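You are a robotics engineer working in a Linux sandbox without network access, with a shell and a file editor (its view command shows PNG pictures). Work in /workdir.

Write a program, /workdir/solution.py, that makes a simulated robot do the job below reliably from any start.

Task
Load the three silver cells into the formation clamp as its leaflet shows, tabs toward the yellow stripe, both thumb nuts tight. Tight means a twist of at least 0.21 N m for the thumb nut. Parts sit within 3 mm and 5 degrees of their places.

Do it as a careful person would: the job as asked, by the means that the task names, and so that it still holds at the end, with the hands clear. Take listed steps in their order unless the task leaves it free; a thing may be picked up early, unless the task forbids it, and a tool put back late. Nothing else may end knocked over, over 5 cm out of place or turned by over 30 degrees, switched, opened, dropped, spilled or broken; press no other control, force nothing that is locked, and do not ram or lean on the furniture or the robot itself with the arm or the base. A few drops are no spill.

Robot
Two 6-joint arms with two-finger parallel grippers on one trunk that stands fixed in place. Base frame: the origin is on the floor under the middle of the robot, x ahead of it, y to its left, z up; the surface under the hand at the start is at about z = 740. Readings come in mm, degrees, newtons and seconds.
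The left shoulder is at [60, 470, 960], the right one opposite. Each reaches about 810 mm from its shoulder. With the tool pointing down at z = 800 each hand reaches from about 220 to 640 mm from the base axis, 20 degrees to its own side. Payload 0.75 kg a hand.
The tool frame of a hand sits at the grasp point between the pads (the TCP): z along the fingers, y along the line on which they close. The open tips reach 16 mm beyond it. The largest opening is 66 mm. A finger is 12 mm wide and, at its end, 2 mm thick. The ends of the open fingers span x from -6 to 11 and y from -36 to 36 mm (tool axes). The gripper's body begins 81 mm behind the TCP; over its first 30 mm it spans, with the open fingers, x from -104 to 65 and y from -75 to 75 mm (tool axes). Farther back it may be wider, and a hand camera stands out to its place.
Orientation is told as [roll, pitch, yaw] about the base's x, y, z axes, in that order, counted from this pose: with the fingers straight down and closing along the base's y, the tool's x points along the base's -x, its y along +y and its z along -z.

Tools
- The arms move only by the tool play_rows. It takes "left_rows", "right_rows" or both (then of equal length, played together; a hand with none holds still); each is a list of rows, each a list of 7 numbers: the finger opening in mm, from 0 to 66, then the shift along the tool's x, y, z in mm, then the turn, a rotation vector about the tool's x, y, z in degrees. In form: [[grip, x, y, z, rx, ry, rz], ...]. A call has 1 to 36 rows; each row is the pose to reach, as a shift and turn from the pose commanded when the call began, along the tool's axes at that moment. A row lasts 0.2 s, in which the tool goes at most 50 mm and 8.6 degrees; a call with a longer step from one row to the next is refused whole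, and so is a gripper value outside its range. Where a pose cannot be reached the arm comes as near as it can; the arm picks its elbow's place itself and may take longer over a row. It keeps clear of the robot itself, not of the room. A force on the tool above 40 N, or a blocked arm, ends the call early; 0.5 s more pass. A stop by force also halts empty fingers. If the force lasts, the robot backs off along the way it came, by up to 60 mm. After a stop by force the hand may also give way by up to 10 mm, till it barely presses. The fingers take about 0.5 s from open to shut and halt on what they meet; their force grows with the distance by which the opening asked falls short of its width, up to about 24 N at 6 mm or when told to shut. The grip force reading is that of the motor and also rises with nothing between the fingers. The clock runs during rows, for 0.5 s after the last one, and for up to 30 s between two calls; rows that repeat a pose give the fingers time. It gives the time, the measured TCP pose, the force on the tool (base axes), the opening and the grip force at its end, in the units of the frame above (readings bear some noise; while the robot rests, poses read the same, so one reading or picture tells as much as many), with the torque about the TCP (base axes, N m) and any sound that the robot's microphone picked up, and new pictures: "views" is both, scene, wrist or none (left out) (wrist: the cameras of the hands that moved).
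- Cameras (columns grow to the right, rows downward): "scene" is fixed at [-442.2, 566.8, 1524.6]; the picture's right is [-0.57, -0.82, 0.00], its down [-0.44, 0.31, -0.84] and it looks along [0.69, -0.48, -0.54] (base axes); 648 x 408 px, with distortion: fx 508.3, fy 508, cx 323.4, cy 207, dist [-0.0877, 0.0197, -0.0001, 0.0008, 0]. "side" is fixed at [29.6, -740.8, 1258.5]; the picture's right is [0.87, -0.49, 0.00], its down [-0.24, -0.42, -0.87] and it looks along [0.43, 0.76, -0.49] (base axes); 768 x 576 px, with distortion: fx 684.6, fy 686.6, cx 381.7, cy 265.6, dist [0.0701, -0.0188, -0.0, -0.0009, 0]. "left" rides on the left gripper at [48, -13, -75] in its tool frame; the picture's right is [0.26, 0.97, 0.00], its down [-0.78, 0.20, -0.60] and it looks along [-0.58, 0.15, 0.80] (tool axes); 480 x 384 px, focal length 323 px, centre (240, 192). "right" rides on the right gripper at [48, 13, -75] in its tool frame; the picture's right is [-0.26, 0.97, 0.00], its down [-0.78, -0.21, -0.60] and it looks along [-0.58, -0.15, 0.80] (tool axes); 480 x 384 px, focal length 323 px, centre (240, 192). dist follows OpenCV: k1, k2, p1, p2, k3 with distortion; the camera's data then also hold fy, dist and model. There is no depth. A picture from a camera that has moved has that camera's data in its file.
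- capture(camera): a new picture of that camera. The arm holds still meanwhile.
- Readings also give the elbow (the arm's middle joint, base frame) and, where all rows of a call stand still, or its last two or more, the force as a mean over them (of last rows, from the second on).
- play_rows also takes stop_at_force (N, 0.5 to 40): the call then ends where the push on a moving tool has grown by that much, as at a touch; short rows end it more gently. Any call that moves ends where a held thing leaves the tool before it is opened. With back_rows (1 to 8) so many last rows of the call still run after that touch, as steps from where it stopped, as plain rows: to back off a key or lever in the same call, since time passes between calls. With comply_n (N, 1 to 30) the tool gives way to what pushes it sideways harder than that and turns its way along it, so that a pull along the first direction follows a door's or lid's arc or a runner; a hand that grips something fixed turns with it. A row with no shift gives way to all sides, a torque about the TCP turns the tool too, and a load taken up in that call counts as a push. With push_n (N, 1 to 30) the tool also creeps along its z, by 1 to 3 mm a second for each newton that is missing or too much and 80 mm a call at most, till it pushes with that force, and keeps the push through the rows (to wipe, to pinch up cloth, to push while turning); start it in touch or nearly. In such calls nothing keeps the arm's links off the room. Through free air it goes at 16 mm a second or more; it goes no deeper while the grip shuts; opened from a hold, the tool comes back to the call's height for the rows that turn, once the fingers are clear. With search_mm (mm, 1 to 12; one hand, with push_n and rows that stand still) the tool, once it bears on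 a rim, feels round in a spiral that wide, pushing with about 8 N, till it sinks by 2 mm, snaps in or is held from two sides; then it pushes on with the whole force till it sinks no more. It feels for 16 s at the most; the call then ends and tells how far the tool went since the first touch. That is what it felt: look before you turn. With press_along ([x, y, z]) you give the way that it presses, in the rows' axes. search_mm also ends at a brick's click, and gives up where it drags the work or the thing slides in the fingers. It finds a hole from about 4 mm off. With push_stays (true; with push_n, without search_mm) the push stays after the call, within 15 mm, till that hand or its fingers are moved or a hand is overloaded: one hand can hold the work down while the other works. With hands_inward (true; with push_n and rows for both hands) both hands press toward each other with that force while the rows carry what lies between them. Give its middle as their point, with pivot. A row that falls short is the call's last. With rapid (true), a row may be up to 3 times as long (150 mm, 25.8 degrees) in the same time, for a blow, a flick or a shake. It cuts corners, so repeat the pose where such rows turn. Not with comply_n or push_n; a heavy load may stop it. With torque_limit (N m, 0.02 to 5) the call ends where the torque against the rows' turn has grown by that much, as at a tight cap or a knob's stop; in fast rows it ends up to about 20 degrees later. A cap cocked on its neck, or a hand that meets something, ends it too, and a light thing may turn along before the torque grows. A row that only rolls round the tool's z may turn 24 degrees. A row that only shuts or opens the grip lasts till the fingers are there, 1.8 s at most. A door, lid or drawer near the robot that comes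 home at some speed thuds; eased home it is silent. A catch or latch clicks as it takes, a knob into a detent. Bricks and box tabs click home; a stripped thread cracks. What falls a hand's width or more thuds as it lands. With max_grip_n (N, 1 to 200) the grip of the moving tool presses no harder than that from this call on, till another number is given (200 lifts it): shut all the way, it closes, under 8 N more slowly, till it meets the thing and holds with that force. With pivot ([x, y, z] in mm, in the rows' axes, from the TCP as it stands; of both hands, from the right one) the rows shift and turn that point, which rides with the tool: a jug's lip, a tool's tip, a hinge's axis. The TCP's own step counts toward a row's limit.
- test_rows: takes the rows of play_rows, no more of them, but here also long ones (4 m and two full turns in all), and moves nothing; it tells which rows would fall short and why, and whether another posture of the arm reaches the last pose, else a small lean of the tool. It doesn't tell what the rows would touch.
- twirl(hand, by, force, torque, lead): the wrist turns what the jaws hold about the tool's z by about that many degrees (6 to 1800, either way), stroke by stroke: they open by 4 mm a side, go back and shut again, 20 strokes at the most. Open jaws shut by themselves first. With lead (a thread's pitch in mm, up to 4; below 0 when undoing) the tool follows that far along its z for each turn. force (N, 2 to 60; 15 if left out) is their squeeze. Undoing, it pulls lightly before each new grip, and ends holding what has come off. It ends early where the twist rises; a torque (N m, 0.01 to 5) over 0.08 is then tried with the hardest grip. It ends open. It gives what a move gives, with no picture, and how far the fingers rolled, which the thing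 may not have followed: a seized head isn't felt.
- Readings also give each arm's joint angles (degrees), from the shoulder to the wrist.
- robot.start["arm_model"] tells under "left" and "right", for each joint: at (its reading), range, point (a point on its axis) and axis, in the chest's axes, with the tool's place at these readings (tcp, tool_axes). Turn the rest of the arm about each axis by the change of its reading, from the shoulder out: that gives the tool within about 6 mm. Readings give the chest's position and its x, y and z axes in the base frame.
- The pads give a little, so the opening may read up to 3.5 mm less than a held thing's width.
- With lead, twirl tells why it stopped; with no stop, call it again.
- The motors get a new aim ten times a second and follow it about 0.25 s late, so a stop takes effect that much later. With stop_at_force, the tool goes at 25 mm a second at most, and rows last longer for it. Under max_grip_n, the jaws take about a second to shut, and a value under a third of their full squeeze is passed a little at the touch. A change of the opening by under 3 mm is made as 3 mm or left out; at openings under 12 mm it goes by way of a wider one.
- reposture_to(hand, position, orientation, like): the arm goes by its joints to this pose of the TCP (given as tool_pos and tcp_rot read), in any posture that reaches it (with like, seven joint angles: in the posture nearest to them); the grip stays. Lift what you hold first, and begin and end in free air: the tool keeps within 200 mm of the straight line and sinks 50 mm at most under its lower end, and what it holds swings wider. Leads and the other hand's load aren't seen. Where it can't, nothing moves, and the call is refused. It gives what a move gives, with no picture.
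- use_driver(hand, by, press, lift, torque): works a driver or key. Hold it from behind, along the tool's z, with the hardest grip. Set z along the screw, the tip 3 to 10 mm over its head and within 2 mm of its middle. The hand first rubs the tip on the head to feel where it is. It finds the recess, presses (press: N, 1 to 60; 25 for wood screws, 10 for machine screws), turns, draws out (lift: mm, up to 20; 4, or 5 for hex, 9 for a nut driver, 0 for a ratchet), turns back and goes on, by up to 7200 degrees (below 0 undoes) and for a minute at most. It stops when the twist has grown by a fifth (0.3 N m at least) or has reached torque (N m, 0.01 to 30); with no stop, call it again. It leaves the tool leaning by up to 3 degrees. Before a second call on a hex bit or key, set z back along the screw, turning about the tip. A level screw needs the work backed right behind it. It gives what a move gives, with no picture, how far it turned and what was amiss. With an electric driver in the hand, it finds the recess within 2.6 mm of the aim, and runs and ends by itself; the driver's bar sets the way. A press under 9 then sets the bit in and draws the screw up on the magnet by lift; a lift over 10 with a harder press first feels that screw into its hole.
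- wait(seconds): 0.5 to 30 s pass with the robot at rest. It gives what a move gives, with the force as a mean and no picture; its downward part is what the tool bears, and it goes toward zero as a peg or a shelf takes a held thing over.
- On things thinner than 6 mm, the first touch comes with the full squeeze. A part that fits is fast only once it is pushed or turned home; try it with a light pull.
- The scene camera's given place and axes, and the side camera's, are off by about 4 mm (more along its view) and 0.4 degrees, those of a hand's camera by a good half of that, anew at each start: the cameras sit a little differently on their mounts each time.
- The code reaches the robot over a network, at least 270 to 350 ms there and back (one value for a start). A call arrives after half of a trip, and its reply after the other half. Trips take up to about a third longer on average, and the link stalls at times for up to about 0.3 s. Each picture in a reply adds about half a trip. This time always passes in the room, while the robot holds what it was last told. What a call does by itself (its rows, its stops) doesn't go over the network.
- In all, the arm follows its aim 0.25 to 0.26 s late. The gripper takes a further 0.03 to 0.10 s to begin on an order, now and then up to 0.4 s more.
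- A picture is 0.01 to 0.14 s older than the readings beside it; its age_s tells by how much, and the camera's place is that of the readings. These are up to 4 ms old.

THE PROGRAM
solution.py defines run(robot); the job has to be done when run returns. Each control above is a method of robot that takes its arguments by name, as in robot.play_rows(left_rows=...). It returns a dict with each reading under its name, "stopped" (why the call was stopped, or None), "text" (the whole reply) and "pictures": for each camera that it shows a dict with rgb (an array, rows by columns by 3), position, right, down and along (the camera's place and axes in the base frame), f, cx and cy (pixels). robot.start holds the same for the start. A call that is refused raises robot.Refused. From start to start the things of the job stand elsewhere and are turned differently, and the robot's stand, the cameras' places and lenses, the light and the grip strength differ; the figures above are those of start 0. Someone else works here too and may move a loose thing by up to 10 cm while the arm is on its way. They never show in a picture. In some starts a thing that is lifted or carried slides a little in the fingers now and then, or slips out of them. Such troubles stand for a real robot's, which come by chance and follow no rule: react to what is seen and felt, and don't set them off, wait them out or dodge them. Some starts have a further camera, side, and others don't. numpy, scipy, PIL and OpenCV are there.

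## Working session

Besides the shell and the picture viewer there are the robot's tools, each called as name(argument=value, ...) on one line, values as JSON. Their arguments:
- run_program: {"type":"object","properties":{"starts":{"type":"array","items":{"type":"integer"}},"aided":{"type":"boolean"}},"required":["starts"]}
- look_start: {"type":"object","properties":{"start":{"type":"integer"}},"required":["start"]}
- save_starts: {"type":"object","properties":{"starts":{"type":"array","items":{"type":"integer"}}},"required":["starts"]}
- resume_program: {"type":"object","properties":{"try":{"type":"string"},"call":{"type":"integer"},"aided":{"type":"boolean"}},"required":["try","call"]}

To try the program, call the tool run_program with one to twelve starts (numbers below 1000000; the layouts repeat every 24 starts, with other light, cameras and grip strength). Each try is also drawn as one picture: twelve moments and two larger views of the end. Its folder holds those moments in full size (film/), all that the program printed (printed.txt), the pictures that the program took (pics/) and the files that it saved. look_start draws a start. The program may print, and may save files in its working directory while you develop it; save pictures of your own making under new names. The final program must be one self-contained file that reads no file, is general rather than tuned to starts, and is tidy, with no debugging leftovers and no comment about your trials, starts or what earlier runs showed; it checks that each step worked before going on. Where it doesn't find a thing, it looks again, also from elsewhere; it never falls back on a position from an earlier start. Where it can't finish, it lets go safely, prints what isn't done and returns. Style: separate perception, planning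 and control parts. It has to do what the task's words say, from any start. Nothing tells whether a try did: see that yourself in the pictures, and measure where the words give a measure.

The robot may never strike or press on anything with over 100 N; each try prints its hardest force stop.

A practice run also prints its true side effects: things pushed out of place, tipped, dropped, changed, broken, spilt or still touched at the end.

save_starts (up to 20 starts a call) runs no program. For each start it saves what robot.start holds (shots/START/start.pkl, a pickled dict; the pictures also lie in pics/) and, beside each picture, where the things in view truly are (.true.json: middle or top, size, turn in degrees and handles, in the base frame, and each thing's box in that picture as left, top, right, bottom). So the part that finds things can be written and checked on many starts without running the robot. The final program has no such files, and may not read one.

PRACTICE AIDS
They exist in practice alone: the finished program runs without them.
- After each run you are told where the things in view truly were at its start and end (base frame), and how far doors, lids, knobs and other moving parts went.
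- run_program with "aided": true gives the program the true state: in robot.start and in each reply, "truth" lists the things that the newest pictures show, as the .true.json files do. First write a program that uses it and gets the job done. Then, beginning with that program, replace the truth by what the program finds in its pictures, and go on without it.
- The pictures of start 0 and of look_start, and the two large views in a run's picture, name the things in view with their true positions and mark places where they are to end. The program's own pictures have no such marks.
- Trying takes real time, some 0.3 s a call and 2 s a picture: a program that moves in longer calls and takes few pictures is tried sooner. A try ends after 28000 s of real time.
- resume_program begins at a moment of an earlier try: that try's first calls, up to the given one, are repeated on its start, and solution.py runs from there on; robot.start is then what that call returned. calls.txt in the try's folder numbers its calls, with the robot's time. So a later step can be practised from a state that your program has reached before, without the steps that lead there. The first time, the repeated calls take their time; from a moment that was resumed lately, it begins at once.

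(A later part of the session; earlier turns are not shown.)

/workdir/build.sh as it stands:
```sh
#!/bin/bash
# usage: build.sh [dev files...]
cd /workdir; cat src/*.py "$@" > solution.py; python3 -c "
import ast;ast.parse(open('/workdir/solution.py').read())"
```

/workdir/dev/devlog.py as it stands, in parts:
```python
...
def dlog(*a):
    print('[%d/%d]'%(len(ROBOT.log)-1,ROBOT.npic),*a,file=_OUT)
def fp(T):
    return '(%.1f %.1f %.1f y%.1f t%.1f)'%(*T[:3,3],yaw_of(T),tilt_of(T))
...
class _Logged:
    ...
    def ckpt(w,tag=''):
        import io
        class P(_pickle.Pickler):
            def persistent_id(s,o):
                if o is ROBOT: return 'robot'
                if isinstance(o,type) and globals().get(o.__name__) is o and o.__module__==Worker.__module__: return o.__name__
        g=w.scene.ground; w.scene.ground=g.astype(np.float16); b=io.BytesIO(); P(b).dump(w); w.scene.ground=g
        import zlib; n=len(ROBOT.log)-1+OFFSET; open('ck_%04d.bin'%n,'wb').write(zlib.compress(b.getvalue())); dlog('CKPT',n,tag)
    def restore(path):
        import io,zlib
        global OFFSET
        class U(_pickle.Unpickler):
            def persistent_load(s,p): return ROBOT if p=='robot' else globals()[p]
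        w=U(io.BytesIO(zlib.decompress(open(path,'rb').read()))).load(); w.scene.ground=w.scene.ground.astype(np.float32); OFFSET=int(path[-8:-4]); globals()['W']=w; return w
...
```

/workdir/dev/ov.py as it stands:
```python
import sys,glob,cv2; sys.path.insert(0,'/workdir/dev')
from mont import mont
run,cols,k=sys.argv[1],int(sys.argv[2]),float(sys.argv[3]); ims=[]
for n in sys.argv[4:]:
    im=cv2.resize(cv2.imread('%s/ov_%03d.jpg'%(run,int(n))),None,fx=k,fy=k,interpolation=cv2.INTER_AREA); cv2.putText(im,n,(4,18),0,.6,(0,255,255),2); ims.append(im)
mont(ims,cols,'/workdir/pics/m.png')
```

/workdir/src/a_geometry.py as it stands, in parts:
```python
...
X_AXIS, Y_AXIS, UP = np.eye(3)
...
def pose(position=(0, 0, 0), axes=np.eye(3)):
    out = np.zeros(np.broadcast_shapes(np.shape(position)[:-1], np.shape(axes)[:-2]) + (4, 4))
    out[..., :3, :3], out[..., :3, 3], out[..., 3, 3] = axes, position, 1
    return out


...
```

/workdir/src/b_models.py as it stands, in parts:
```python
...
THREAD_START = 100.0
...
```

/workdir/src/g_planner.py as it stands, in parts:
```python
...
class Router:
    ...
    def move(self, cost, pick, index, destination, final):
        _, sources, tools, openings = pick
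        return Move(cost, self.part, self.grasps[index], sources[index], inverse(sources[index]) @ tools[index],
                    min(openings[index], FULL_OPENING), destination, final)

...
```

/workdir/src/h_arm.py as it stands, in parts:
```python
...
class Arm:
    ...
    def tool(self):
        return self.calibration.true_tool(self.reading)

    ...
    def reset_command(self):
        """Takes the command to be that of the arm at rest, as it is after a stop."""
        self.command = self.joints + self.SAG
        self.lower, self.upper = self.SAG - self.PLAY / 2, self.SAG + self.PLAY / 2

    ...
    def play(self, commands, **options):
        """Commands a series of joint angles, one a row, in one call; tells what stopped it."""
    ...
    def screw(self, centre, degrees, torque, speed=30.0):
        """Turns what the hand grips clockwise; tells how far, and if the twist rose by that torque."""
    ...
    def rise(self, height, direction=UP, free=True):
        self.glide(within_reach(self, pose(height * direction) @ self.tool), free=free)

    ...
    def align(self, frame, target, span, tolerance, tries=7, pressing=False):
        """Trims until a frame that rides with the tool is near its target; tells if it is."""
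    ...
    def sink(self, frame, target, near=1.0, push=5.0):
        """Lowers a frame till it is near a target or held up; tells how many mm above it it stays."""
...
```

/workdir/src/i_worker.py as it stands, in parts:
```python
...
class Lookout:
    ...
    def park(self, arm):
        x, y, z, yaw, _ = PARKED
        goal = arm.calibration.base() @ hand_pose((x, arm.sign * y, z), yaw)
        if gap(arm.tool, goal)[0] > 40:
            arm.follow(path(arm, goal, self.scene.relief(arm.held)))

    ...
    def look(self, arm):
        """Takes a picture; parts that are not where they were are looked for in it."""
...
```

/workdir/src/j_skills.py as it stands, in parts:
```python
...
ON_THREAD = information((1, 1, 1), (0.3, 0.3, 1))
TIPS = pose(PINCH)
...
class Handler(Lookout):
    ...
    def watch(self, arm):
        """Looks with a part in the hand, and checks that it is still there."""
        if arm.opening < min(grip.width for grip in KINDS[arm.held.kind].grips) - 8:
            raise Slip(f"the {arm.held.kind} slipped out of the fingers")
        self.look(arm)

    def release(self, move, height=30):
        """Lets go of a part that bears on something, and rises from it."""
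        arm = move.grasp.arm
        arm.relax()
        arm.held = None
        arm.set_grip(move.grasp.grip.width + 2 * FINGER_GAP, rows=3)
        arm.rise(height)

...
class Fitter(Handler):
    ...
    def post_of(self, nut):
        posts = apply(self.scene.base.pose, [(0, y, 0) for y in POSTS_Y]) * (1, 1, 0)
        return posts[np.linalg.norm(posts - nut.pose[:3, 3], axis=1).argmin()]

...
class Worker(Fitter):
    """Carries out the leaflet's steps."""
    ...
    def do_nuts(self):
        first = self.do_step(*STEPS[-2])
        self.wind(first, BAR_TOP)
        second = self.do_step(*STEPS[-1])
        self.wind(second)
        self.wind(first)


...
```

```bash
cd /workdir; cat > dev/exp15.py <<'EOF'
def tr():
    t=ROBOT.log[-1][2].get('truth',[])
    return [(x['centre'],x['yaw'],x.get('tilt')) for x in t if 'thumb' in str(x) and x['centre'][2]>800 or 'base' in x.get('name','')]
_sn=Worker.start_nut
def start_nut(self,move):
    arm,nut=move.grasp.arm,move.part
    ckpt(self,'entered')
    def st(tag): self.watch(arm); dlog('ST',tag,fp(nut.pose),'tips',fp(arm.tool@TIPS),tr(),arm.reply['right_wrist_force'])
    st('entered')
    arm.screw(nut.pose[:3,3],60,0.25,15); st('turned')
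    arm.rise(3,free=False); st('pulled')
    arm.rise(3,free=False); st('pulled')
    self.release(move)
    nut.pose, nut.firmness = pose(self.post_of(nut) + THREAD_START * UP), ON_THREAD
    self.look(arm); dlog('ST released',fp(nut.pose),nut.agreement,tr())
Worker.start_nut=start_nut
_gn=Worker.grip_nut
def grip_nut(self,arm,nut,height,tool):
    _gn(self,arm,nut,height,tool); dlog('ST grip',height,fp(nut.pose),[(x['centre'],x['yaw'],x.get('tilt')) for x in [r for r in ROBOT.log if r[0]=='capture'][-1][2].get('truth',[]) if 'thumb' in str(x) and x['centre'][2]>800])
Worker.grip_nut=grip_nut
def run(robot):
    w=restore('/workdir/runs/021_start12/ck_0360.bin')
    w.do_nuts()
    for a in w.arms: w.park(a)
EOF
./build.sh dev/exp15.py dev/devlog.py
```

```text
(no output)
```

resume_program(try="021_start12", call=360, aided=true)

```text
start 12: the program crashed; ended at 1321 s after 190 calls; force stops 0; side effects: clamp nut1 is still touched; picture: runs/027_start12/film.png
truly, at the start (base frame, mm): cell carrier middle [307.0, 135.0, 754.0], turned -90.0 degrees; bare pouch cell middle [296.0, -255.0, 758.0], turned -90.0 degrees; cell carrier middle [415.0, 135.0, 754.0], turned -90.0 degrees; bare pouch cell middle [404.0, -255.0, 758.0], turned -90.0 degrees; cell carrier middle [571.0, 157.0, 754.0], turned -84.0 degrees; bare pouch cell middle [512.0, -255.0, 758.0], turned -90.0 degrees; pressure plate middle [576.0, -104.0, 752.0], turned -88.0 degrees; die spring middle [231.0, -85.0, 752.0], turned -167.0 degrees; die spring middle [594.0, -313.0, 752.0], turned 149.0 degrees; bridge bar middle [290.0, -80.0, 752.0], turned -90.0 degrees; thumb nut middle [397.0, -386.0, 755.0], turned 31.0 degrees; thumb nut middle [496.0, -375.0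, 755.0], turned 163.0 degrees; clamp base middle [421.0, -80.0, 800.0], turned -90.0 degrees; clamp kit board middle [415.0, -80.0, 748.0], turned -90.0 degrees; knurled nut middle [542.0, 400.0, 795.0], turned -90.0 degrees; stop bar middle [593.0, 400.0, 836.0], turned -90.0 degrees
truly, at the end (base frame, mm): cell carrier middle [423.0, -78.0, 769.0], turned -89.0 degrees; bare pouch cell middle [417.0, -77.0, 785.0], turned -89.0 degrees; cell carrier middle [423.0, -77.0, 781.0], turned -89.0 degrees; bare pouch cell middle [417.0, -79.0, 773.0], turned -89.0 degrees; cell carrier middle [423.0, -78.0, 793.0], turned -89.0 degrees; bare pouch cell middle [416.0, -77.0, 797.0], turned -89.0 degrees; pressure plate middle [423.0, -78.0, 804.0], turned -89.0 degrees; die spring middle [434.0, -8.0, 821.0], turned 104.0 degrees; die spring middle [436.0, -147.0, 819.0], turned -14.0 degrees; bridge bar middle [435.0, -77.0, 837.0], turned -89.0 degrees; thumb nut middle [434.0, -7.0, 849.0], turned 165.0 degrees; thumb nut middle [438.0, -155.0, 854.0], turned -106.0 degrees; clamp base middle [421.0, -77.0, 800.0], turned -89.0 degrees; clamp kit board middle [416.0, -79.0, 748.0], turned -90.0 degrees; clamp leaflet middle [751.0, -97.0, 873.0], turned -94.0 degrees; knurled nut middle [542.0, 400.0, 795.0], turned -90.0 degrees
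cpu 14
Traceback (most recent call last):
  File "solution.py", line 2200, in run
    try: _run(r)
         ~~~~^^^
  File "solution.py", line 2096, in run
    w.do_nuts()
    ~~~~~~~~~^^
  File "solution.py", line 2062, in do_nuts
    self.wind(second)
    ~~~~~~~~~^^^^^^^^
  File "solution.py", line 2162, in _wind
    def _wind(self,*a): ckpt(self,'wind'); return _wd(self,*a)
                                                  ~~~^^^^^^^^^
  File "solution.py", line 1978, in wind
    turned, resisted = self.stroke(arm, nut, max(height, STUB_FOOT), tool, arc, RUNNING_TORQUE, 30)
                       ~~~~~~~~~~~^^^^^^^^^^^^^^^^^^^^^^^^^^^^^^^^^^^^^^^^^^^^^^^^^^^^^^^^^^^^^^^^^
  File "solution.py", line 1959, in stroke
    self.grip_nut(arm, nut, height, tool)
    ~~~~~~~~~~~~~^^^^^^^^^^^^^^^^^^^^^^^^
  File "solution.py", line 2092, in grip_nut
    _gn(self,arm,nut,height,tool); dlog('ST grip',height,fp(nut.pose),[(x['centre'],x['yaw'],x.get('tilt')) for x in [r for r in ROBOT.log if r[0]=='capture'][-1][2].get('truth',[]) if 'thumb' in str(x) and x['centre'][2]>800])
    ~~~^^^^^^^^^^^^^^^^^^^^^^^^^^
  File "solution.py", line 1955, in grip_nut
    self.close_on(arm, "nut", 30)
    ~~~~~~~~~~~~~^^^^^^^^^^^^^^^^
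  File "solution.py", line 1789, in close_on
    raise Setback(f"the fingers closed to {arm.opening:.0f} mm on the {kind}")
<run_path>.Setback: the fingers closed to 12 mm on the nut
```

```bash
cd /workdir; grep -v "^\[[0-9/]*\] look\|glide\|  held" runs/027_start12/log.txt | cut -c1-260 | head -150
```

```text
[0/0] CKPT 360 ('nut', 70, 100.0)
[0/0] plan === nut right grip(0, 0, 9.5) lean 12 skew 0 cost 2.7 final True (-38.6 -307.1 -0.6 y150.8 t0.4) -> (0.7 68.6 100.0 y-15.2 t0.0) (0 calls)
[6/2] align True [1.0, -0.3, -0.1] [0.2, -0.2, 0.0] (1 calls)
[8/2] sink [-0.6, -1.1, -0.2] [0.1, 0.1, 0.0] z=3.3 F=[1.7, -0.3, 3.6] (1 calls)
[9/2] set_grip (0, 200) -> 29.0 f=25.0 (1 calls)
[16/5] align True [-0.8, -0.5, 0.3] [-0.3, 0.2, 0.2] (0 calls)
[17/5] feel [-0.0, 1.4, -0.5] [-0.1, -0.2, 0.5] z=98.5 F=[2.2, 2.7, 1.9] (1 calls)
[18/6] CKPT 378 entered
[19/7] ST entered (1.1 71.2 98.2 y-14.9 t0.6) tips (1.3 73.2 102.7 y71.7 t168.1) [([436.0, -9.0, 854.0], -135.0, 0), ([422.0, -79.0, 800.0], -90.0, 0)] [2.2, 2.7, 1.9]
[20/7] screw (60, 0.25, 15) -> 60 False tips [1.7, -0.3, 3.9] M=[0.17, -0.01, 0.14] open 29.0 (1 calls)
[21/8] ST turned (1.2 70.6 97.9 y-74.9 t0.3) tips (3.1 71.4 102.2 y11.2 t168.2) [([436.0, -9.0, 854.0], 165.0, 0), ([422.0, -79.0, 800.0], -90.0, 0)] [-6.0, -8.7, 0.7]
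[23/9] ST pulled (1.1 70.6 98.0 y-74.9 t0.3) tips (3.0 71.4 102.4 y10.0 t168.3) [([436.0, -9.0, 854.0], 165.0, 0), ([422.0, -79.0, 800.0], -90.0, 0)] [-11.0, -15.7, -8.7]
[25/10] ST pulled (-1.0 71.1 97.8 y-74.9 t0.5) tips (0.8 71.9 102.1 y10.2 t168.9) [([433.0, -9.0, 854.0], 166.0, 0), ([420.0, -79.0, 800.0], -89.0, 0)] [3.9, 4.5, -6.5]
[27/10] set_grip (44.0,) -> 44.0 f=0.1 (1 calls)
[29/11] ST released (-0.9 71.0 97.9 y-0.0 t0.1) 0.8279569892473119 [([433.0, -9.0, 854.0], 166.0, 0), ([420.0, -79.0, 800.0], -89.0, 0)]
[29/11] CKPT 389 wind
[29/11] stroke_for ('right', '(-0.9 71.1 120.4 y90.0 t168.0)', 90)
[35/13] align True [0.5, -0.6, -1.5] [-0.1, -0.0, -0.2] (2 calls)
[36/13] set_grip (0, 200) -> 28.5 f=24.9 (1 calls)
[36/13] ST grip 97.89640173252704 (-2.2 71.6 98.0 y0.0 t0.1) [([433.0, -9.0, 854.0], 166.0, 0)]
[37/13] screw (90, 0.13, 30) -> 90 False tips [0.1, -0.8, 4.2] M=[0.36, -0.05, 0.16] open 28.5 (1 calls)
[38/13] set_grip (46.0,) -> 46.5 f=0.1 (1 calls)
[41/14] align True [-0.2, -0.3, -0.4] [-0.1, -0.1, -0.0] (1 calls)
[42/14] set_grip (0, 200) -> 28.5 f=25.0 (1 calls)
[42/14] ST grip 97.5835007025528 (-2.6 71.4 97.8 y0.0 t0.1) [([433.0, -9.0, 854.0], 75.0, 0)]
[43/14] screw (90, 0.13, 30) -> 90 False tips [0.7, -0.4, 4.9] M=[0.06, 0.09, 0.14] open 28.5 (1 calls)
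[45/14] set_grip (46.0,) -> 46.5 f=0.0 (1 calls)
[49/15] align True [0.3, 0.4, -0.0] [0.1, -0.3, -0.2] (2 calls)
[50/15] set_grip (0, 200) -> 28.5 f=24.7 (1 calls)
[50/15] ST grip 97.27085830309206 (-2.8 71.2 97.5 y0.0 t0.1) [([433.0, -8.0, 853.0], -15.0, 0)]
[51/15] screw (90, 0.13, 30) -> 90 False tips [1.2, -0.3, 4.6] M=[0.02, -0.09, 0.17] open 28.5 (1 calls)
[53/15] set_grip (46.0,) -> 46.5 f=0.1 (1 calls)
[56/16] align True [-0.9, 0.9, 0.2] [0.6, -0.0, 0.2] (1 calls)
[57/16] set_grip (0, 200) -> 28.5 f=24.4 (1 calls)
[57/16] ST grip 96.95917038683272 (-2.9 71.2 97.3 y0.0 t0.1) [([433.0, -8.0, 853.0], -105.0, 0)]
[58/16] screw (90, 0.13, 30) -> 90 False tips [1.4, -0.3, 5.6] M=[0.16, 0.04, 0.17] open 28.5 (1 calls)
[60/16] set_grip (46.0,) -> 46.5 f=0.0 (1 calls)
[62/17] align True [-1.1, 0.1, -1.0] [0.5, -0.5, 0.0] (0 calls)
[63/17] set_grip (0, 200) -> 28.5 f=25.3 (1 calls)
[63/17] ST grip 96.64772662326963 (-3.0 71.0 97.0 y0.0 t0.1) [([433.0, -8.0, 853.0], 166.0, 0)]
[64/17] screw (90, 0.13, 30) -> 90 False tips [2.0, 0.2, 3.9] M=[0.14, 0.09, 0.17] open 28.5 (1 calls)
[65/17] set_grip (46.0,) -> 46.5 f=0.1 (1 calls)
[69/18] align True [0.7, 0.4, 0.7] [0.4, -0.3, 0.3] (2 calls)
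[70/18] set_grip (0, 200) -> 28.5 f=25.0 (1 calls)
[70/18] ST grip 96.33534359345684 (-2.8 71.2 96.8 y0.0 t0.1) [([433.0, -8.0, 852.0], 76.0, 0)]
[71/18] screw (90, 0.13, 30) -> 90 False tips [1.4, 0.0, 6.0] M=[0.2, -0.11, 0.18] open 28.5 (1 calls)
[72/18] set_grip (46.0,) -> 46.5 f=0.1 (1 calls)
[78/19] align True [0.2, 0.1, 0.4] [0.6, 0.2, 0.2] (4 calls)
[79/19] set_grip (0, 200) -> 28.5 f=24.8 (1 calls)
[79/19] ST grip 96.02203428847979 (-2.7 71.2 96.5 y0.0 t0.1) [([433.0, -8.0, 852.0], -15.0, 0)]
[80/19] screw (90, 0.13, 30) -> 90 False tips [0.7, 0.1, 5.9] M=[0.15, -0.2, 0.15] open 28.5 (1 calls)
[82/19] set_grip (46.0,) -> 46.5 f=0.0 (1 calls)
[85/20] align True [-0.6, -1.1, 0.3] [0.7, 0.2, 0.1] (1 calls)
[86/20] set_grip (0, 200) -> 28.5 f=25.5 (1 calls)
[86/20] ST grip 95.70968748221168 (-2.6 71.4 95.9 y0.0 t0.1) [([433.0, -8.0, 852.0], -105.0, 0)]
[87/20] screw (90, 0.13, 30) -> 90 False tips [0.1, -0.1, 5.9] M=[0.37, -0.08, 0.13] open 28.5 (1 calls)
[89/20] set_grip (46.0,) -> 46.5 f=0.1 (1 calls)
[92/21] align True [-0.6, 0.9, 1.3] [0.8, 0.2, 0.5] (1 calls)
[93/21] set_grip (0, 200) -> 28.5 f=24.7 (1 calls)
[93/21] ST grip 95.39557879681738 (-2.5 71.3 95.5 y0.0 t0.1) [([433.0, -8.0, 851.0], 165.0, 0)]
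[94/21] screw (90, 0.13, 30) -> 90 False tips [1.5, 0.2, 6.8] M=[0.32, -0.05, 0.14] open 28.5 (1 calls)
[95/21] set_grip (46.0,) -> 46.5 f=0.0 (1 calls)
[100/22] align True [0.9, -0.3, 0.2] [0.4, 0.1, -0.4] (3 calls)
[101/22] set_grip (0, 200) -> 28.5 f=25.1 (1 calls)
[101/22] ST grip 95.08212058506074 (-2.4 71.2 95.4 y0.0 t0.1) [([433.0, -8.0, 851.0], 75.0, 0)]
[102/22] screw (90, 0.13, 30) -> 90 False tips [-0.1, 0.3, 5.5] M=[0.3, 0.03, 0.16] open 28.5 (1 calls)
[104/22] set_grip (46.0,) -> 46.5 f=0.1 (1 calls)
[107/23] align True [-0.7, -0.4, 0.9] [0.5, -0.1, 0.2] (1 calls)
[108/23] set_grip (0, 200) -> 28.2 f=25.2 (1 calls)
[108/23] ST grip 94.77002399636716 (-2.4 71.3 95.1 y0.0 t0.1) [([433.0, -8.0, 851.0], -15.0, 0)]
[109/23] screw (90, 0.13, 30) -> 90 False tips [0.2, 0.0, 6.2] M=[0.36, -0.02, 0.15] open 28.2 (1 calls)
[110/23] set_grip (46.0,) -> 46.2 f=0.0 (1 calls)
[113/24] align True [-0.1, 0.5, 2.1] [1.6, -0.5, 0.5] (1 calls)
[114/24] set_grip (0, 200) -> 28.2 f=24.9 (1 calls)
[114/24] ST grip 94.45672208881584 (-2.4 71.4 94.6 y0.0 t0.1) [([433.0, -8.0, 850.0], -105.0, 0)]
[115/24] screw (90, 0.13, 30) -> 90 False tips [1.5, 0.1, 7.3] M=[0.38, 0.02, 0.13] open 28.5 (1 calls)
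[116/24] set_grip (46.0,) -> 46.5 f=0.0 (1 calls)
[119/25] align True [-0.5, -0.0, -2.4] [1.4, -0.5, 0.6] (1 calls)
[120/25] set_grip (0, 200) -> 28.5 f=24.8 (1 calls)
[120/25] ST grip 94.14272266450338 (-2.3 71.5 94.4 y-0.0 t0.1) [([433.0, -8.0, 850.0], 164.0, 0)]
[121/25] screw (90, 0.13, 30) -> 91 False tips [0.3, 0.1, 3.1] M=[0.3, 0.02, 0.17] open 28.5 (1 calls)
[123/25] set_grip (46.0,) -> 46.5 f=0.1 (1 calls)
[128/26] align True [1.0, -0.4, 0.9] [0.5, -0.1, -0.3] (3 calls)
[129/26] set_grip (0, 200) -> 28.5 f=24.7 (1 calls)
[129/26] ST grip 93.82757979768809 (-2.2 71.5 94.1 y0.0 t0.1) [([433.0, -8.0, 850.0], 74.0, 0)]
[130/26] screw (90, 0.13, 30) -> 90 False tips [0.7, 0.3, 6.1] M=[0.27, -0.05, 0.12] open 28.5 (1 calls)
[132/26] set_grip (46.0,) -> 46.5 f=0.0 (1 calls)
[137/27] align True [1.0, -0.0, -0.2] [0.1, -0.2, -0.1] (3 calls)
[138/27] set_grip (0, 200) -> 28.5 f=25.0 (1 calls)
[138/27] ST grip 93.51514716052866 (-2.1 71.6 93.8 y0.0 t0.1) [([434.0, -7.0, 850.0], -16.0, 0)]
[139/27] screw (90, 0.13, 30) -> 90 False tips [0.8, 0.5, 5.1] M=[0.23, -0.06, 0.13] open 28.5 (1 calls)
[140/27] set_grip (46.0,) -> 46.5 f=0.1 (1 calls)
[145/28] align True [0.3, 0.3, -1.0] [-0.1, -0.0, 0.1] (3 calls)
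[146/28] set_grip (0, 200) -> 28.5 f=25.3 (1 calls)
[146/28] ST grip 93.20360590994105 (-2.0 71.6 93.6 y0.0 t0.1) [([434.0, -7.0, 849.0], -105.0, 0)]
[147/28] screw (90, 0.13, 30) -> 90 False tips [1.0, 0.2, 4.9] M=[-0.02, 0.12, 0.11] open 28.5 (1 calls)
[148/28] set_grip (46.0,) -> 46.5 f=0.0 (1 calls)
[150/28] CKPT 510 ('nut', -70, 100.0)
[150/28] plan === nut right grip(0, 0, 9.5) lean 0 skew 0 cost 0.0 final True (60.9 -295.2 -0.2 y27.1 t0.2) -> (-1.7 -69.8 100.0 y0.2 t0.0) (0 calls)
[155/30] align True [-0.1, -0.6, -0.2] [-0.1, -0.2, -0.1] (1 calls)
[157/30] sink [0.1, 0.4, -0.3] [-0.1, -0.0, 0.2] z=3.2 F=[-2.1, -2.2, 3.7] (1 calls)
[158/30] set_grip (0, 200) -> 28.5 f=24.8 (1 calls)
[165/33] align True [0.5, 1.1, 1.0] [0.5, 0.1, -0.2] (1 calls)
[166/33] feel [1.2, -0.4, 3.1] [0.6, 0.1, 0.1] z=102.1 F=[2.3, 3.0, 7.6] (1 calls)
[167/34] CKPT 527 entered
[168/35] ST entered (1.0 -69.3 101.7 y0.8 t1.1) tips (0.7 -69.4 108.3 y35.7 t179.1) [([434.0, -7.0, 849.0], 165.0, 0), ([436.0, -149.0, 859.0], 136.0, 1), ([421.0, -78.0, 800.0], -89.0, 0)] [2.3, 3.0, 7.6]
[169/35] screw (60, 0.25, 15) -> 60 False tips [-0.7, 0.7, 5.9] M=[0.12, -0.15, 0.09] open 28.5 (1 calls)
[170/36] ST turned (0.6 -68.9 100.9 y-58.8 t1.1) tips (0.2 -68.6 107.6 y-24.6 t179.0) [([434.0, -7.0, 849.0], 165.0, 0), ([435.0, -148.0, 858.0], 77.0, 1), ([421.0, -78.0, 800.0], -89.0, 0)] [-6.9, -5.6, -0.3]
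[172/37] ST pulled (0.5 -69.3 103.2 y-58.9 t0.9) tips (0.1 -69.0 110.0 y-48.3 t179.2) [([434.0, -7.0, 849.0], 165.0, 0), ([435.0, -148.0, 860.0], 76.0, 1), ([421.0, -78.0, 800.0], -89.0, 0)] [-3.2, -1.9, -3.9]
[174/38] ST pulled (2.3 -67.9 108.4 y-58.9 t1.7) tips (1.9 -67.6 115.2 y-4.6 t178.6) [([434.0, -7.0, 849.0], 165.0, 0), ([437.0, -147.0, 865.0], 76.0, 2), ([421.0, -78.0, 800.0], -89.0, 0)] [9.1, 7.4, -4.1]
[176/38] set_grip (44.0,) -> 44.5 f=0.1 (1 calls)
[178/39] ST released (-0.3 -68.6 100.0 y0.0 t0.0) 0.3763440860215054 [([434.0, -7.0, 849.0], 165.0, 0), ([440.0, -141.0, 853.0], 83.0, 53), ([421.0, -78.0, 800.0], -89.0, 0)]
[178/39] CKPT 538 wind
[178/39] stroke_for ('right', '(-3.6 -69.5 122.1 y0.0 t180.0)', 150)
[182/41] align True [-0.4, -0.1, -0.1] [0.2, -0.2, 0.2] (0 calls)
[183/41] set_grip (0, 200) -> 29.0 f=25.0 (1 calls)
[183/41] ST grip 100.0 (0.2 -68.3 100.0 y-0.1 t0.0) [([434.0, -7.0, 849.0], 165.0, 0), ([440.0, -141.0, 853.0], 83.0, 53)]
[184/41] screw (150, 0.13, 30) -> 150 False tips [3.8, -0.8, 5.4] M=[-0.08, 0.03, 0.14] open 29.0 (1 calls)
[186/41] set_grip (46.0,) -> 46.0 f=0.1 (1 calls)
[189/42] align True [0.1, 1.1, 0.8] [0.2, -0.6, 0.3] (1 calls)
[190/42] set_grip (0, 200) -> 11.8 f=24.9 (1 calls)
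[190/42] !!! SETBACK the fingers closed to 12 mm on the nut
[190/42] Traceback (most recent call last):
  File "solution.py", line 2200, in run
    try: _run(r)
         ~~~~^^^
  File "solution.py", line 2096, in run
    w.do_nuts()
    ~~~~~~~~~^^
  File "solution.py", line 2062, in do_nuts
    self.wind(second)
    ~~~~~~~~~^^^^^^^^
  File "solution.py", line 2162, in _wind
    def _wind(self,*a): ckpt(self,'wind'); return _wd(self,*a)
                                                  ~~~^^^^^^^^^
  File "solution.py", line 1978, in wind
    turned, resisted = self.stroke(arm, nut, max(height, STUB_FOOT), tool, arc, RUNNING_TORQUE, 30)
                       ~~~~~~~~~~~^^^^^^^^^^^^^^^^^^^^^^^^^^^^^^^^^^^^^^^^^^^^^^^^^^^^^^^^^^^^^^^^^
  File "solution.py", line 1959, in stroke
    self.grip_nut(arm, nut, height, tool)
    ~~~~~~~~~~~~~^^^^^^^^^^^^^^^^^^^^^^^^
  File "solution.py", line 2092, in grip_nut
    _gn(self,arm,nut,height,tool); dlog('ST grip',height,fp(nut.pose),[(x['centre'],x['yaw'],x.get('tilt')) for x in [r for r in ROBOT.log if r[0]=='capture'][-1][2].get('truth',[]) if 'thumb' in str(x) and x['centre'][2]>800])
    ~~~^^^^^^^^^^^^^^^^^^^^^^^^^^
  File "solution.py", line 1955, in grip_nut
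    self.close_on(arm, "nut", 30)
    ~~~~~~~~~~~~~^^^^^^^^^^^^^^^^
  File "solution.py", line 1789, in close_on
    raise Setback(f"the fingers closed to {arm.opening:.0f} mm on the {kind}")
<run_path>.Setback: the fingers closed to 12 mm on the nut
```

```bash
cd /workdir; awk -F'[][/]' '$2>=150 && $2<=168' runs/027_start12/log.txt | cut -c1-330; awk -F'[][/]' '$2<=19' runs/027_start12/log.txt | grep "look\|held" | cut -c1-330; python3 dev/ov.py runs/027_start12 2 0.9 30 31 33 34
```

```text
[150/28] glide [0.5, -0.1, -3.8] [-0.4, 0.3, -0.1] (1 calls)
[150/28] CKPT 510 ('nut', -70, 100.0)
[150/28] plan === nut right grip(0, 0, 9.5) lean 0 skew 0 cost 0.0 final True (60.9 -295.2 -0.2 y27.1 t0.2) -> (-1.7 -69.8 100.0 y0.2 t0.0) (0 calls)
[152/29] look r (66 -294 56) corr -0.4 0.5 0.1 boa 35/35 bas 46/114 nut 93/93 | bas(-1.2 0.9 0.4 y0.7 t0.3)
[153/29] glide [2.8, 0.4, 2.8] [-0.1, -0.9, -0.2] (1 calls)
[154/30] look r (63 -294 23) corr -0.5 -0.2 -0.2 boa 26/26 nut 91/93 | 
[155/30] align True [-0.1, -0.6, -0.2] [-0.1, -0.2, -0.1] (1 calls)
[156/30] glide [-0.6, 0.4, -0.9] [0.0, 0.2, 0.1] (1 calls)
[157/30] sink [0.1, 0.4, -0.3] [-0.1, -0.0, 0.2] z=3.2 F=[-2.1, -2.2, 3.7] (1 calls)
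[158/30] set_grip (0, 200) -> 28.5 f=24.8 (1 calls)
[159/30] glide [-2.3, -0.8, -1.3] [-0.2, 0.6, -0.1] (1 calls)
[160/31]   held 63/70 change [-0.2, -0.3, 0.0] [0.1, 0.2, 0.0] open 28.5
[160/31] look r (58 -295 30) corr 0.2 0.2 0.2 boa 27/27 nut 63/70 | nut(58.8 -294.9 25.9 y26.6 t0.9)
[162/32]   held 67/70 change [0.3, 0.1, 2.2] [-0.3, 0.5, -0.0] open 28.5
[162/32] look r (-3 -69 123) corr 0.2 0.1 -0.3 boa 60/61 bas 41/116 pla 77/81 bar 99/101 nut 67/70 nut 85/93 | bas(-1.2 0.9 0.4 y0.7 t0.3) pla(-0.6 0.8 51.3 y1.4 t0.5) bar(0.2 1.9 82.5 y0.9 t0.6) nut(-3.1 -69.4 117.6 y1.0 t1.3) nut(-1.8 72.7 93.0 y0.5 t0.4)
[163/32] glide [1.2, 1.6, 1.1] [0.0, -0.3, 0.2] (1 calls)
[164/33]   held 68/70 change [-0.3, -0.0, 0.4] [-0.2, -0.5, 0.0] open 28.5
[164/33] look r (1 -67 118) corr 0.1 -0.2 -0.1 boa 61/62 bas 38/108 pla 69/71 bar 104/106 nut 68/70 nut 84/93 | bas(-1.2 0.9 0.4 y0.7 t0.3) pla(-0.6 0.9 51.3 y1.3 t0.5) bar(0.1 2.0 82.5 y0.8 t0.6) nut(1.0 -67.3 111.7 y0.9 t0.6) nut(-1.8 72.7 93.0 y0.5 t0.5)
[165/33] align True [0.5, 1.1, 1.0] [0.5, 0.1, -0.2] (1 calls)
[166/33] feel [1.2, -0.4, 3.1] [0.6, 0.1, 0.1] z=102.1 F=[2.3, 3.0, 7.6] (1 calls)
[167/34]   held 69/69 change [-0.2, 0.0, 0.3] [-0.1, -0.3, -0.0] open 28.5
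[167/34] look r (1 -69 108) corr 0.1 -0.1 -0.1 boa 54/54 bas 37/114 pla 69/70 bar 106/110 nut 69/69 nut 85/93 | bas(-1.2 0.9 0.4 y0.7 t0.3) pla(-0.6 0.9 51.2 y1.3 t0.4) bar(0.1 2.1 82.6 y0.9 t0.6) nut(1.0 -69.4 101.8 y0.7 t0.9) nut(-1.8 72.8 93.1 y0.5 t0.5)
[167/34] CKPT 527 entered
[168/35]   held 69/70 change [-0.1, 0.0, 0.1] [-0.1, -0.2, -0.0] open 28.5
[168/35] look r (1 -69 108) corr 0.0 -0.0 0.0 boa 54/54 bas 39/114 pla 69/70 bar 106/110 nut 69/70 nut 84/93 | bas(-1.2 0.9 0.4 y0.7 t0.3) pla(-0.6 0.8 51.2 y1.3 t0.4) bar(0.1 2.0 82.6 y0.9 t0.6) nut(1.0 -69.3 101.7 y0.8 t1.1) nut(-1.8 72.8 93.1 y0.5 t0.5)
[168/35] ST entered (1.0 -69.3 101.7 y0.8 t1.1) tips (0.7 -69.4 108.3 y35.7 t179.1) [([434.0, -7.0, 849.0], 165.0, 0), ([436.0, -149.0, 859.0], 136.0, 1), ([421.0, -78.0, 800.0], -89.0, 0)] [2.3, 3.0, 7.6]
[3/1] look r (-34 -306 52) corr 0.1 0.3 0.2 nut 88/93 | 
[5/2] look r (-37 -308 22) corr 0.0 -0.1 0.2 nut 88/93 | 
[11/3]   held 66/69 change [-0.0, -0.3, -0.2] [-0.1, 0.1, -0.0] open 29.0
[11/3] look r (-39 -309 36) corr -0.0 -0.0 0.0 nut 66/69 | nut(-37.6 -306.6 31.9 y151.0 t1.6)
[14/4]   held 54/69 change [-0.0, -0.0, -0.0] [-0.0, -0.2, 0.0] open 29.0
[14/4] look r (-2 69 120) corr 0.3 0.3 0.2 boa 45/45 bas 15/16 bar 29/31 nut 54/69 | bar(0.6 -0.6 83.7 y-0.1 t0.1) nut(-2.4 66.9 116.0 y-15.2 t0.9)
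[16/5]   held 52/70 change [0.0, 0.0, -0.0] [-0.0, -0.0, 0.0] open 29.0
[16/5] look r (0 71 113) corr 0.2 0.2 0.1 boa 45/45 bar 28/30 nut 52/70 | bar(0.6 -0.2 83.7 y-0.2 t0.1) nut(0.1 68.8 109.3 y-15.2 t0.4)
[18/6]   held 56/71 change [-0.2, 0.0, 0.3] [-0.2, 0.5, 0.0] open 29.0
[18/6] look r (1 73 103) corr 0.1 0.1 0.0 boa 42/43 bar 25/28 nut 56/71 | nut(1.0 71.0 98.3 y-14.9 t0.6)
[19/7]   held 54/71 change [-0.1, -0.0, 0.1] [-0.1, -0.1, 0.0] open 29.0
[19/7] look r (1 73 103) corr 0.0 0.1 0.0 boa 42/43 bar 26/29 nut 54/71 | bar(0.6 0.1 83.6 y-0.2 t0.1) nut(1.1 71.2 98.2 y-14.9 t0.6)
```

View /workdir/pics/m.png

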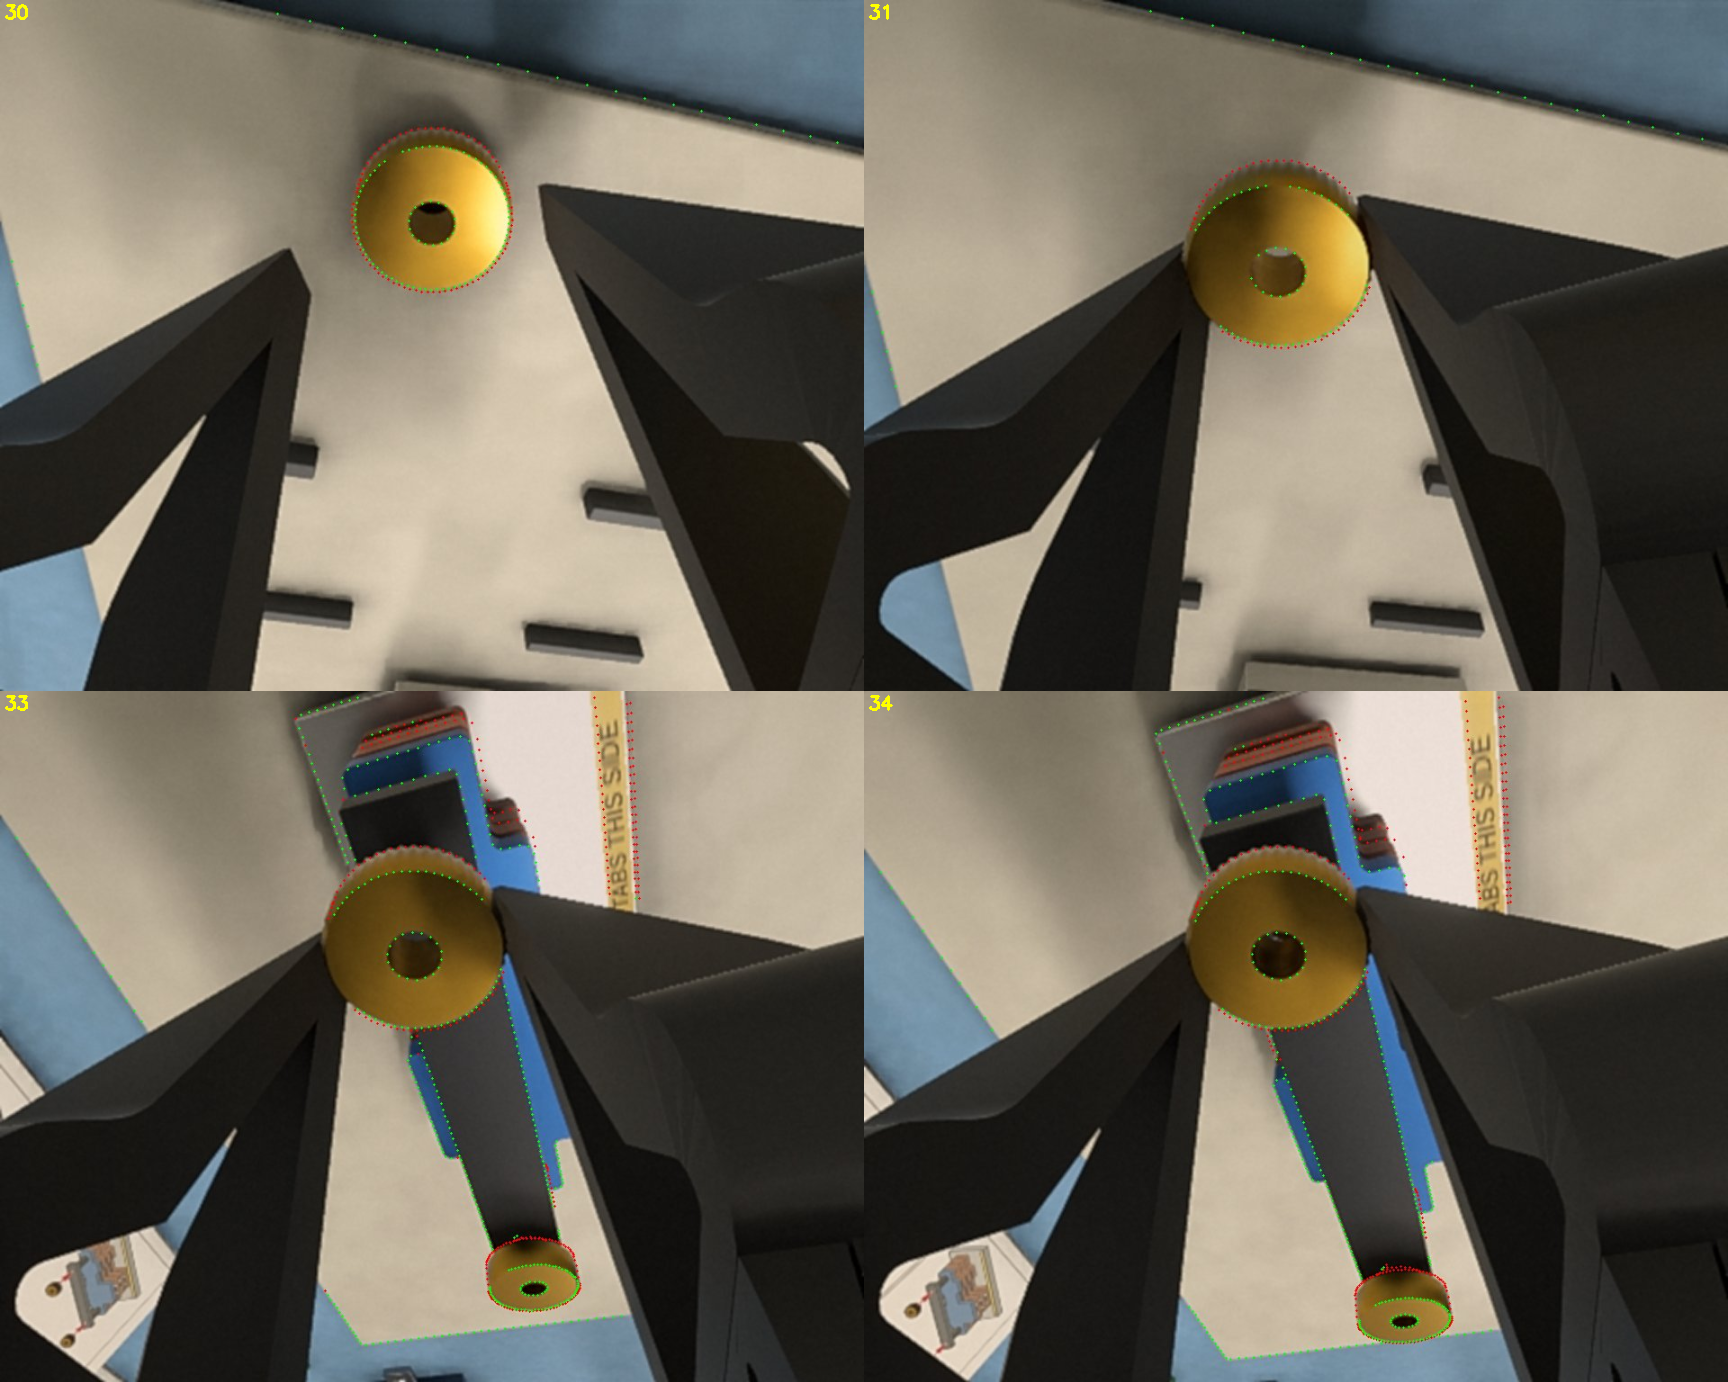

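```bash
cd /workdir; cat > dev/exp16.py <<'EOF'
def tr():
    t=ROBOT.log[-1][2].get('truth',[])
    return [(x['centre'],x['yaw'],x.get('tilt')) for x in t if 'thumb' in str(x) and x['centre'][2]>800 and x['centre'][1]<-80 or 'base' in x.get('name','')]
def run(robot):
    w=restore('/workdir/runs/027_start12/ck_0527.bin')
    arm=w.arms[0]; nut=arm.held
    def st(tag): w.watch(arm); dlog('ST',tag,fp(nut.pose),'tips',fp(arm.tool@TIPS),tr(),arm.reply['right_wrist_force'])
    post=w.post_of(nut); R0=nut.pose[:3,:3].copy()
    for k,(dx,dy) in enumerate([(0,0),(2,0),(0,-2),(-2,1)]):
        if k:
            arm.rise(112-nut.pose[2,3],free=False); w.watch(arm)
            arm.align(arm.hold,pose(post+(dx,dy,106),R0),0,0.8)
            arm.sink(arm.hold,pose(post+(dx,dy,102),R0))
        st('before')
        down=(arm.tool[:3,:3].T@-UP).tolist()
        r=arm.play([arm.command]*3,push_n=4,search_mm=3,press_along=down)
        st('searched %s'%r)
        arm.reset_command(); arm.play([arm.command]*2); st('held')
EOF
./build.sh dev/exp16.py dev/devlog.py
```

```text
(no output)
```

resume_program(try="027_start12", call=527, aided=true)

```text
start 12: the program ran to its end; ended at 1364 s after 40 calls; force stops 0; side effects: clamp nut1 is still touched; picture: runs/028_start12/film.png
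truly, at the start (base frame, mm): cell carrier middle [307.0, 135.0, 754.0], turned -90.0 degrees; bare pouch cell middle [296.0, -255.0, 758.0], turned -90.0 degrees; cell carrier middle [415.0, 135.0, 754.0], turned -90.0 degrees; bare pouch cell middle [404.0, -255.0, 758.0], turned -90.0 degrees; cell carrier middle [571.0, 157.0, 754.0], turned -84.0 degrees; bare pouch cell middle [512.0, -255.0, 758.0], turned -90.0 degrees; pressure plate middle [576.0, -104.0, 752.0], turned -88.0 degrees; die spring middle [231.0, -85.0, 752.0], turned -167.0 degrees; die spring middle [594.0, -313.0, 752.0], turned 149.0 degrees; bridge bar middle [290.0, -80.0, 752.0], turned -90.0 degrees; thumb nut middle [397.0, -386.0, 755.0], turned 31.0 degrees; thumb nut middle [496.0, -375.0, 755.0], turned 163.0 degrees; clamp base middle [421.0, -80.0, 800.0], turned -90.0 degrees; clamp kit board middle [415.0, -80.0, 748.0], turned -90.0 degrees; knurled nut middle [542.0, 400.0, 795.0], turned -90.0 degrees; stop bar middle [593.0, 400.0, 836.0], turned -90.0 degrees
truly, at the end (base frame, mm): cell carrier middle [420.0, -79.0, 769.0], turned -91.0 degrees; bare pouch cell middle [413.0, -78.0, 785.0], turned -91.0 degrees; cell carrier middle [420.0, -79.0, 781.0], turned -91.0 degrees; bare pouch cell middle [413.0, -80.0, 773.0], turned -92.0 degrees; cell carrier middle [419.0, -79.0, 793.0], turned -91.0 degrees; bare pouch cell middle [413.0, -78.0, 797.0], turned -91.0 degrees; pressure plate middle [419.0, -79.0, 804.0], turned -91.0 degrees; die spring middle [433.0, -10.0, 820.0], turned 101.0 degrees; die spring middle [430.0, -149.0, 820.0], turned -16.0 degrees; bridge bar middle [432.0, -79.0, 837.0], turned -92.0 degrees; thumb nut middle [433.0, -9.0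, 849.0], turned 162.0 degrees; thumb nut middle [430.0, -149.0, 854.0], turned 135.0 degrees; clamp base middle [418.0, -79.0, 800.0], turned -91.0 degrees; clamp kit board middle [416.0, -79.0, 748.0], turned -90.0 degrees; clamp leaflet middle [751.0, -97.0, 873.0], turned -94.0 degrees; knurled nut middle [542.0, 400.0, 795.0], turned -90.0 degrees
cpu 10
```

```bash
cd /workdir; grep -v "^\[[0-9/]*\] look\|glide\|  held" runs/028_start12/log.txt | cut -c1-400 | head -50
```

```text
[1/1] ST before (0.9 -68.8 102.7 y0.8 t2.2) tips (0.5 -69.4 107.4 y33.8 t179.2) [([436.0, -149.0, 859.0], 137.0, 2), ([421.0, -77.0, 800.0], -89.0, 0)] [2.3, 3.0, 7.6]
[2/1] STOPPED play_rows stopped in row 3 (right hand): it sank and bears again, or is held from two sides; the commanded pose is now the measured one
[2/1] TEXT play_rows the right tool went since the first touch: [0.3, 1.9, -4.9] | stopped in row 3 (right hand): it sank and bears again, or is held from two sides; the commanded pose is now the measured one
[3/2] ST searched stopped in row 3 (right hand): it sank and bears again, or is held from two sides; the commanded pose is now the measured one (0.6 -67.3 96.7 y0.7 t0.9) tips (0.2 -67.7 100.7 y41.0 t179.8) [([436.0, -147.0, 854.0], 136.0, 0), ([421.0, -77.0, 800.0], -89.0, 0)] [1.8, 1.6, 2.2]
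[5/3] ST held (0.6 -67.4 96.9 y0.7 t0.8) tips (0.3 -67.7 100.8 y55.9 t179.7) [([436.0, -147.0, 854.0], 136.0, 0), ([421.0, -77.0, 800.0], -89.0, 0)] [1.0, 1.7, 0.6]
[9/4] align True [-0.1, 0.2, 0.6] [-0.6, -0.5, 0.0] (2 calls)
[12/4] sink [0.1, -0.1, 0.1] [-0.0, -1.1, 0.0] z=102.1 F=[10.0, 9.1, -1.1] (3 calls)
[13/5] ST before (1.9 -68.8 101.7 y0.8 t1.4) tips (1.5 -69.2 105.9 y-43.3 t178.7) [([436.0, -149.0, 859.0], 136.0, 2), ([419.0, -78.0, 800.0], -90.0, 0)] [10.0, 9.1, -1.1]
[14/5] STOPPED play_rows stopped in row 3 (right hand): it sank and bears again, or is held from two sides; the commanded pose is now the measured one
[14/5] TEXT play_rows the right tool went since the first touch: [-3.2, 1.0, -5.0] | stopped in row 3 (right hand): it sank and bears again, or is held from two sides; the commanded pose is now the measured one
[15/6] ST searched stopped in row 3 (right hand): it sank and bears again, or is held from two sides; the commanded pose is now the measured one (-0.5 -67.6 97.0 y1.2 t1.4) tips (-1.0 -67.7 100.8 y-36.1 t176.7) [([433.0, -148.0, 854.0], 136.0, 0), ([419.0, -78.0, 800.0], -90.0, 0)] [1.0, 1.7, 1.3]
[17/7] ST held (-0.8 -67.7 97.2 y1.2 t0.6) tips (-1.1 -67.7 100.8 y-33.1 t176.7) [([433.0, -148.0, 854.0], 136.0, 0), ([419.0, -78.0, 800.0], -90.0, 0)] [1.7, 0.9, 0.0]
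[22/8] align True [-0.4, -0.0, -0.7] [-0.2, -0.3, 0.2] (3 calls)
[24/8] sink [-0.0, 0.1, 0.2] [0.5, -0.5, -0.1] z=102.2 F=[8.0, 6.8, -0.3] (2 calls)
[25/9] ST before (0.1 -70.7 101.8 y0.6 t1.6) tips (-0.1 -70.8 105.5 y-6.2 t176.3) [([433.0, -152.0, 859.0], 135.0, 2), ([418.0, -79.0, 800.0], -91.0, 0)] [8.0, 6.8, -0.3]
[26/9] TEXT play_rows the right tool went since the first touch: [-0.7, -0.1, -0.1]
[27/10] ST searched False (1.0 -69.6 101.7 y0.6 t2.0) tips (0.7 -69.6 105.5 y-13.5 t174.4) [([434.0, -151.0, 859.0], 135.0, 2), ([418.0, -79.0, 800.0], -91.0, 0)] [-0.4, -3.1, 5.5]
[29/11] ST held (0.8 -69.6 101.8 y0.6 t1.9) tips (0.6 -69.5 105.5 y-13.3 t174.4) [([434.0, -151.0, 859.0], 135.0, 2), ([418.0, -79.0, 800.0], -91.0, 0)] [-0.2, -2.4, 5.7]
[34/12] align True [-0.2, 0.1, -1.7] [-0.2, -1.2, -0.1] (3 calls)
[35/12] sink [-0.3, -0.5, 1.0] [-0.1, -1.3, -0.1] z=103.0 F=[5.1, 5.4, -1.9] (1 calls)
[36/13] ST before (-2.6 -68.7 103.0 y0.7 t1.2) tips (-2.7 -68.4 106.5 y-4.0 t174.8) [([431.0, -150.0, 860.0], 135.0, 2), ([418.0, -79.0, 800.0], -91.0, 0)] [5.1, 5.4, -1.9]
[37/13] TEXT play_rows the right tool went since the first touch: [-2.6, -2.0, -5.5]
[38/14] ST searched False (-3.4 -68.2 97.2 y0.5 t0.8) tips (-3.6 -68.5 100.1 y5.9 t172.6) [([430.0, -149.0, 854.0], 135.0, 0), ([418.0, -79.0, 800.0], -91.0, 0)] [11.6, 11.5, 3.8]
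[40/15] ST held (-3.6 -68.3 97.3 y0.5 t0.3) tips (-3.6 -68.6 100.1 y6.0 t172.6) [([430.0, -149.0, 854.0], 135.0, 0), ([418.0, -79.0, 800.0], -91.0, 0)] [11.1, 10.3, 3.0]
```

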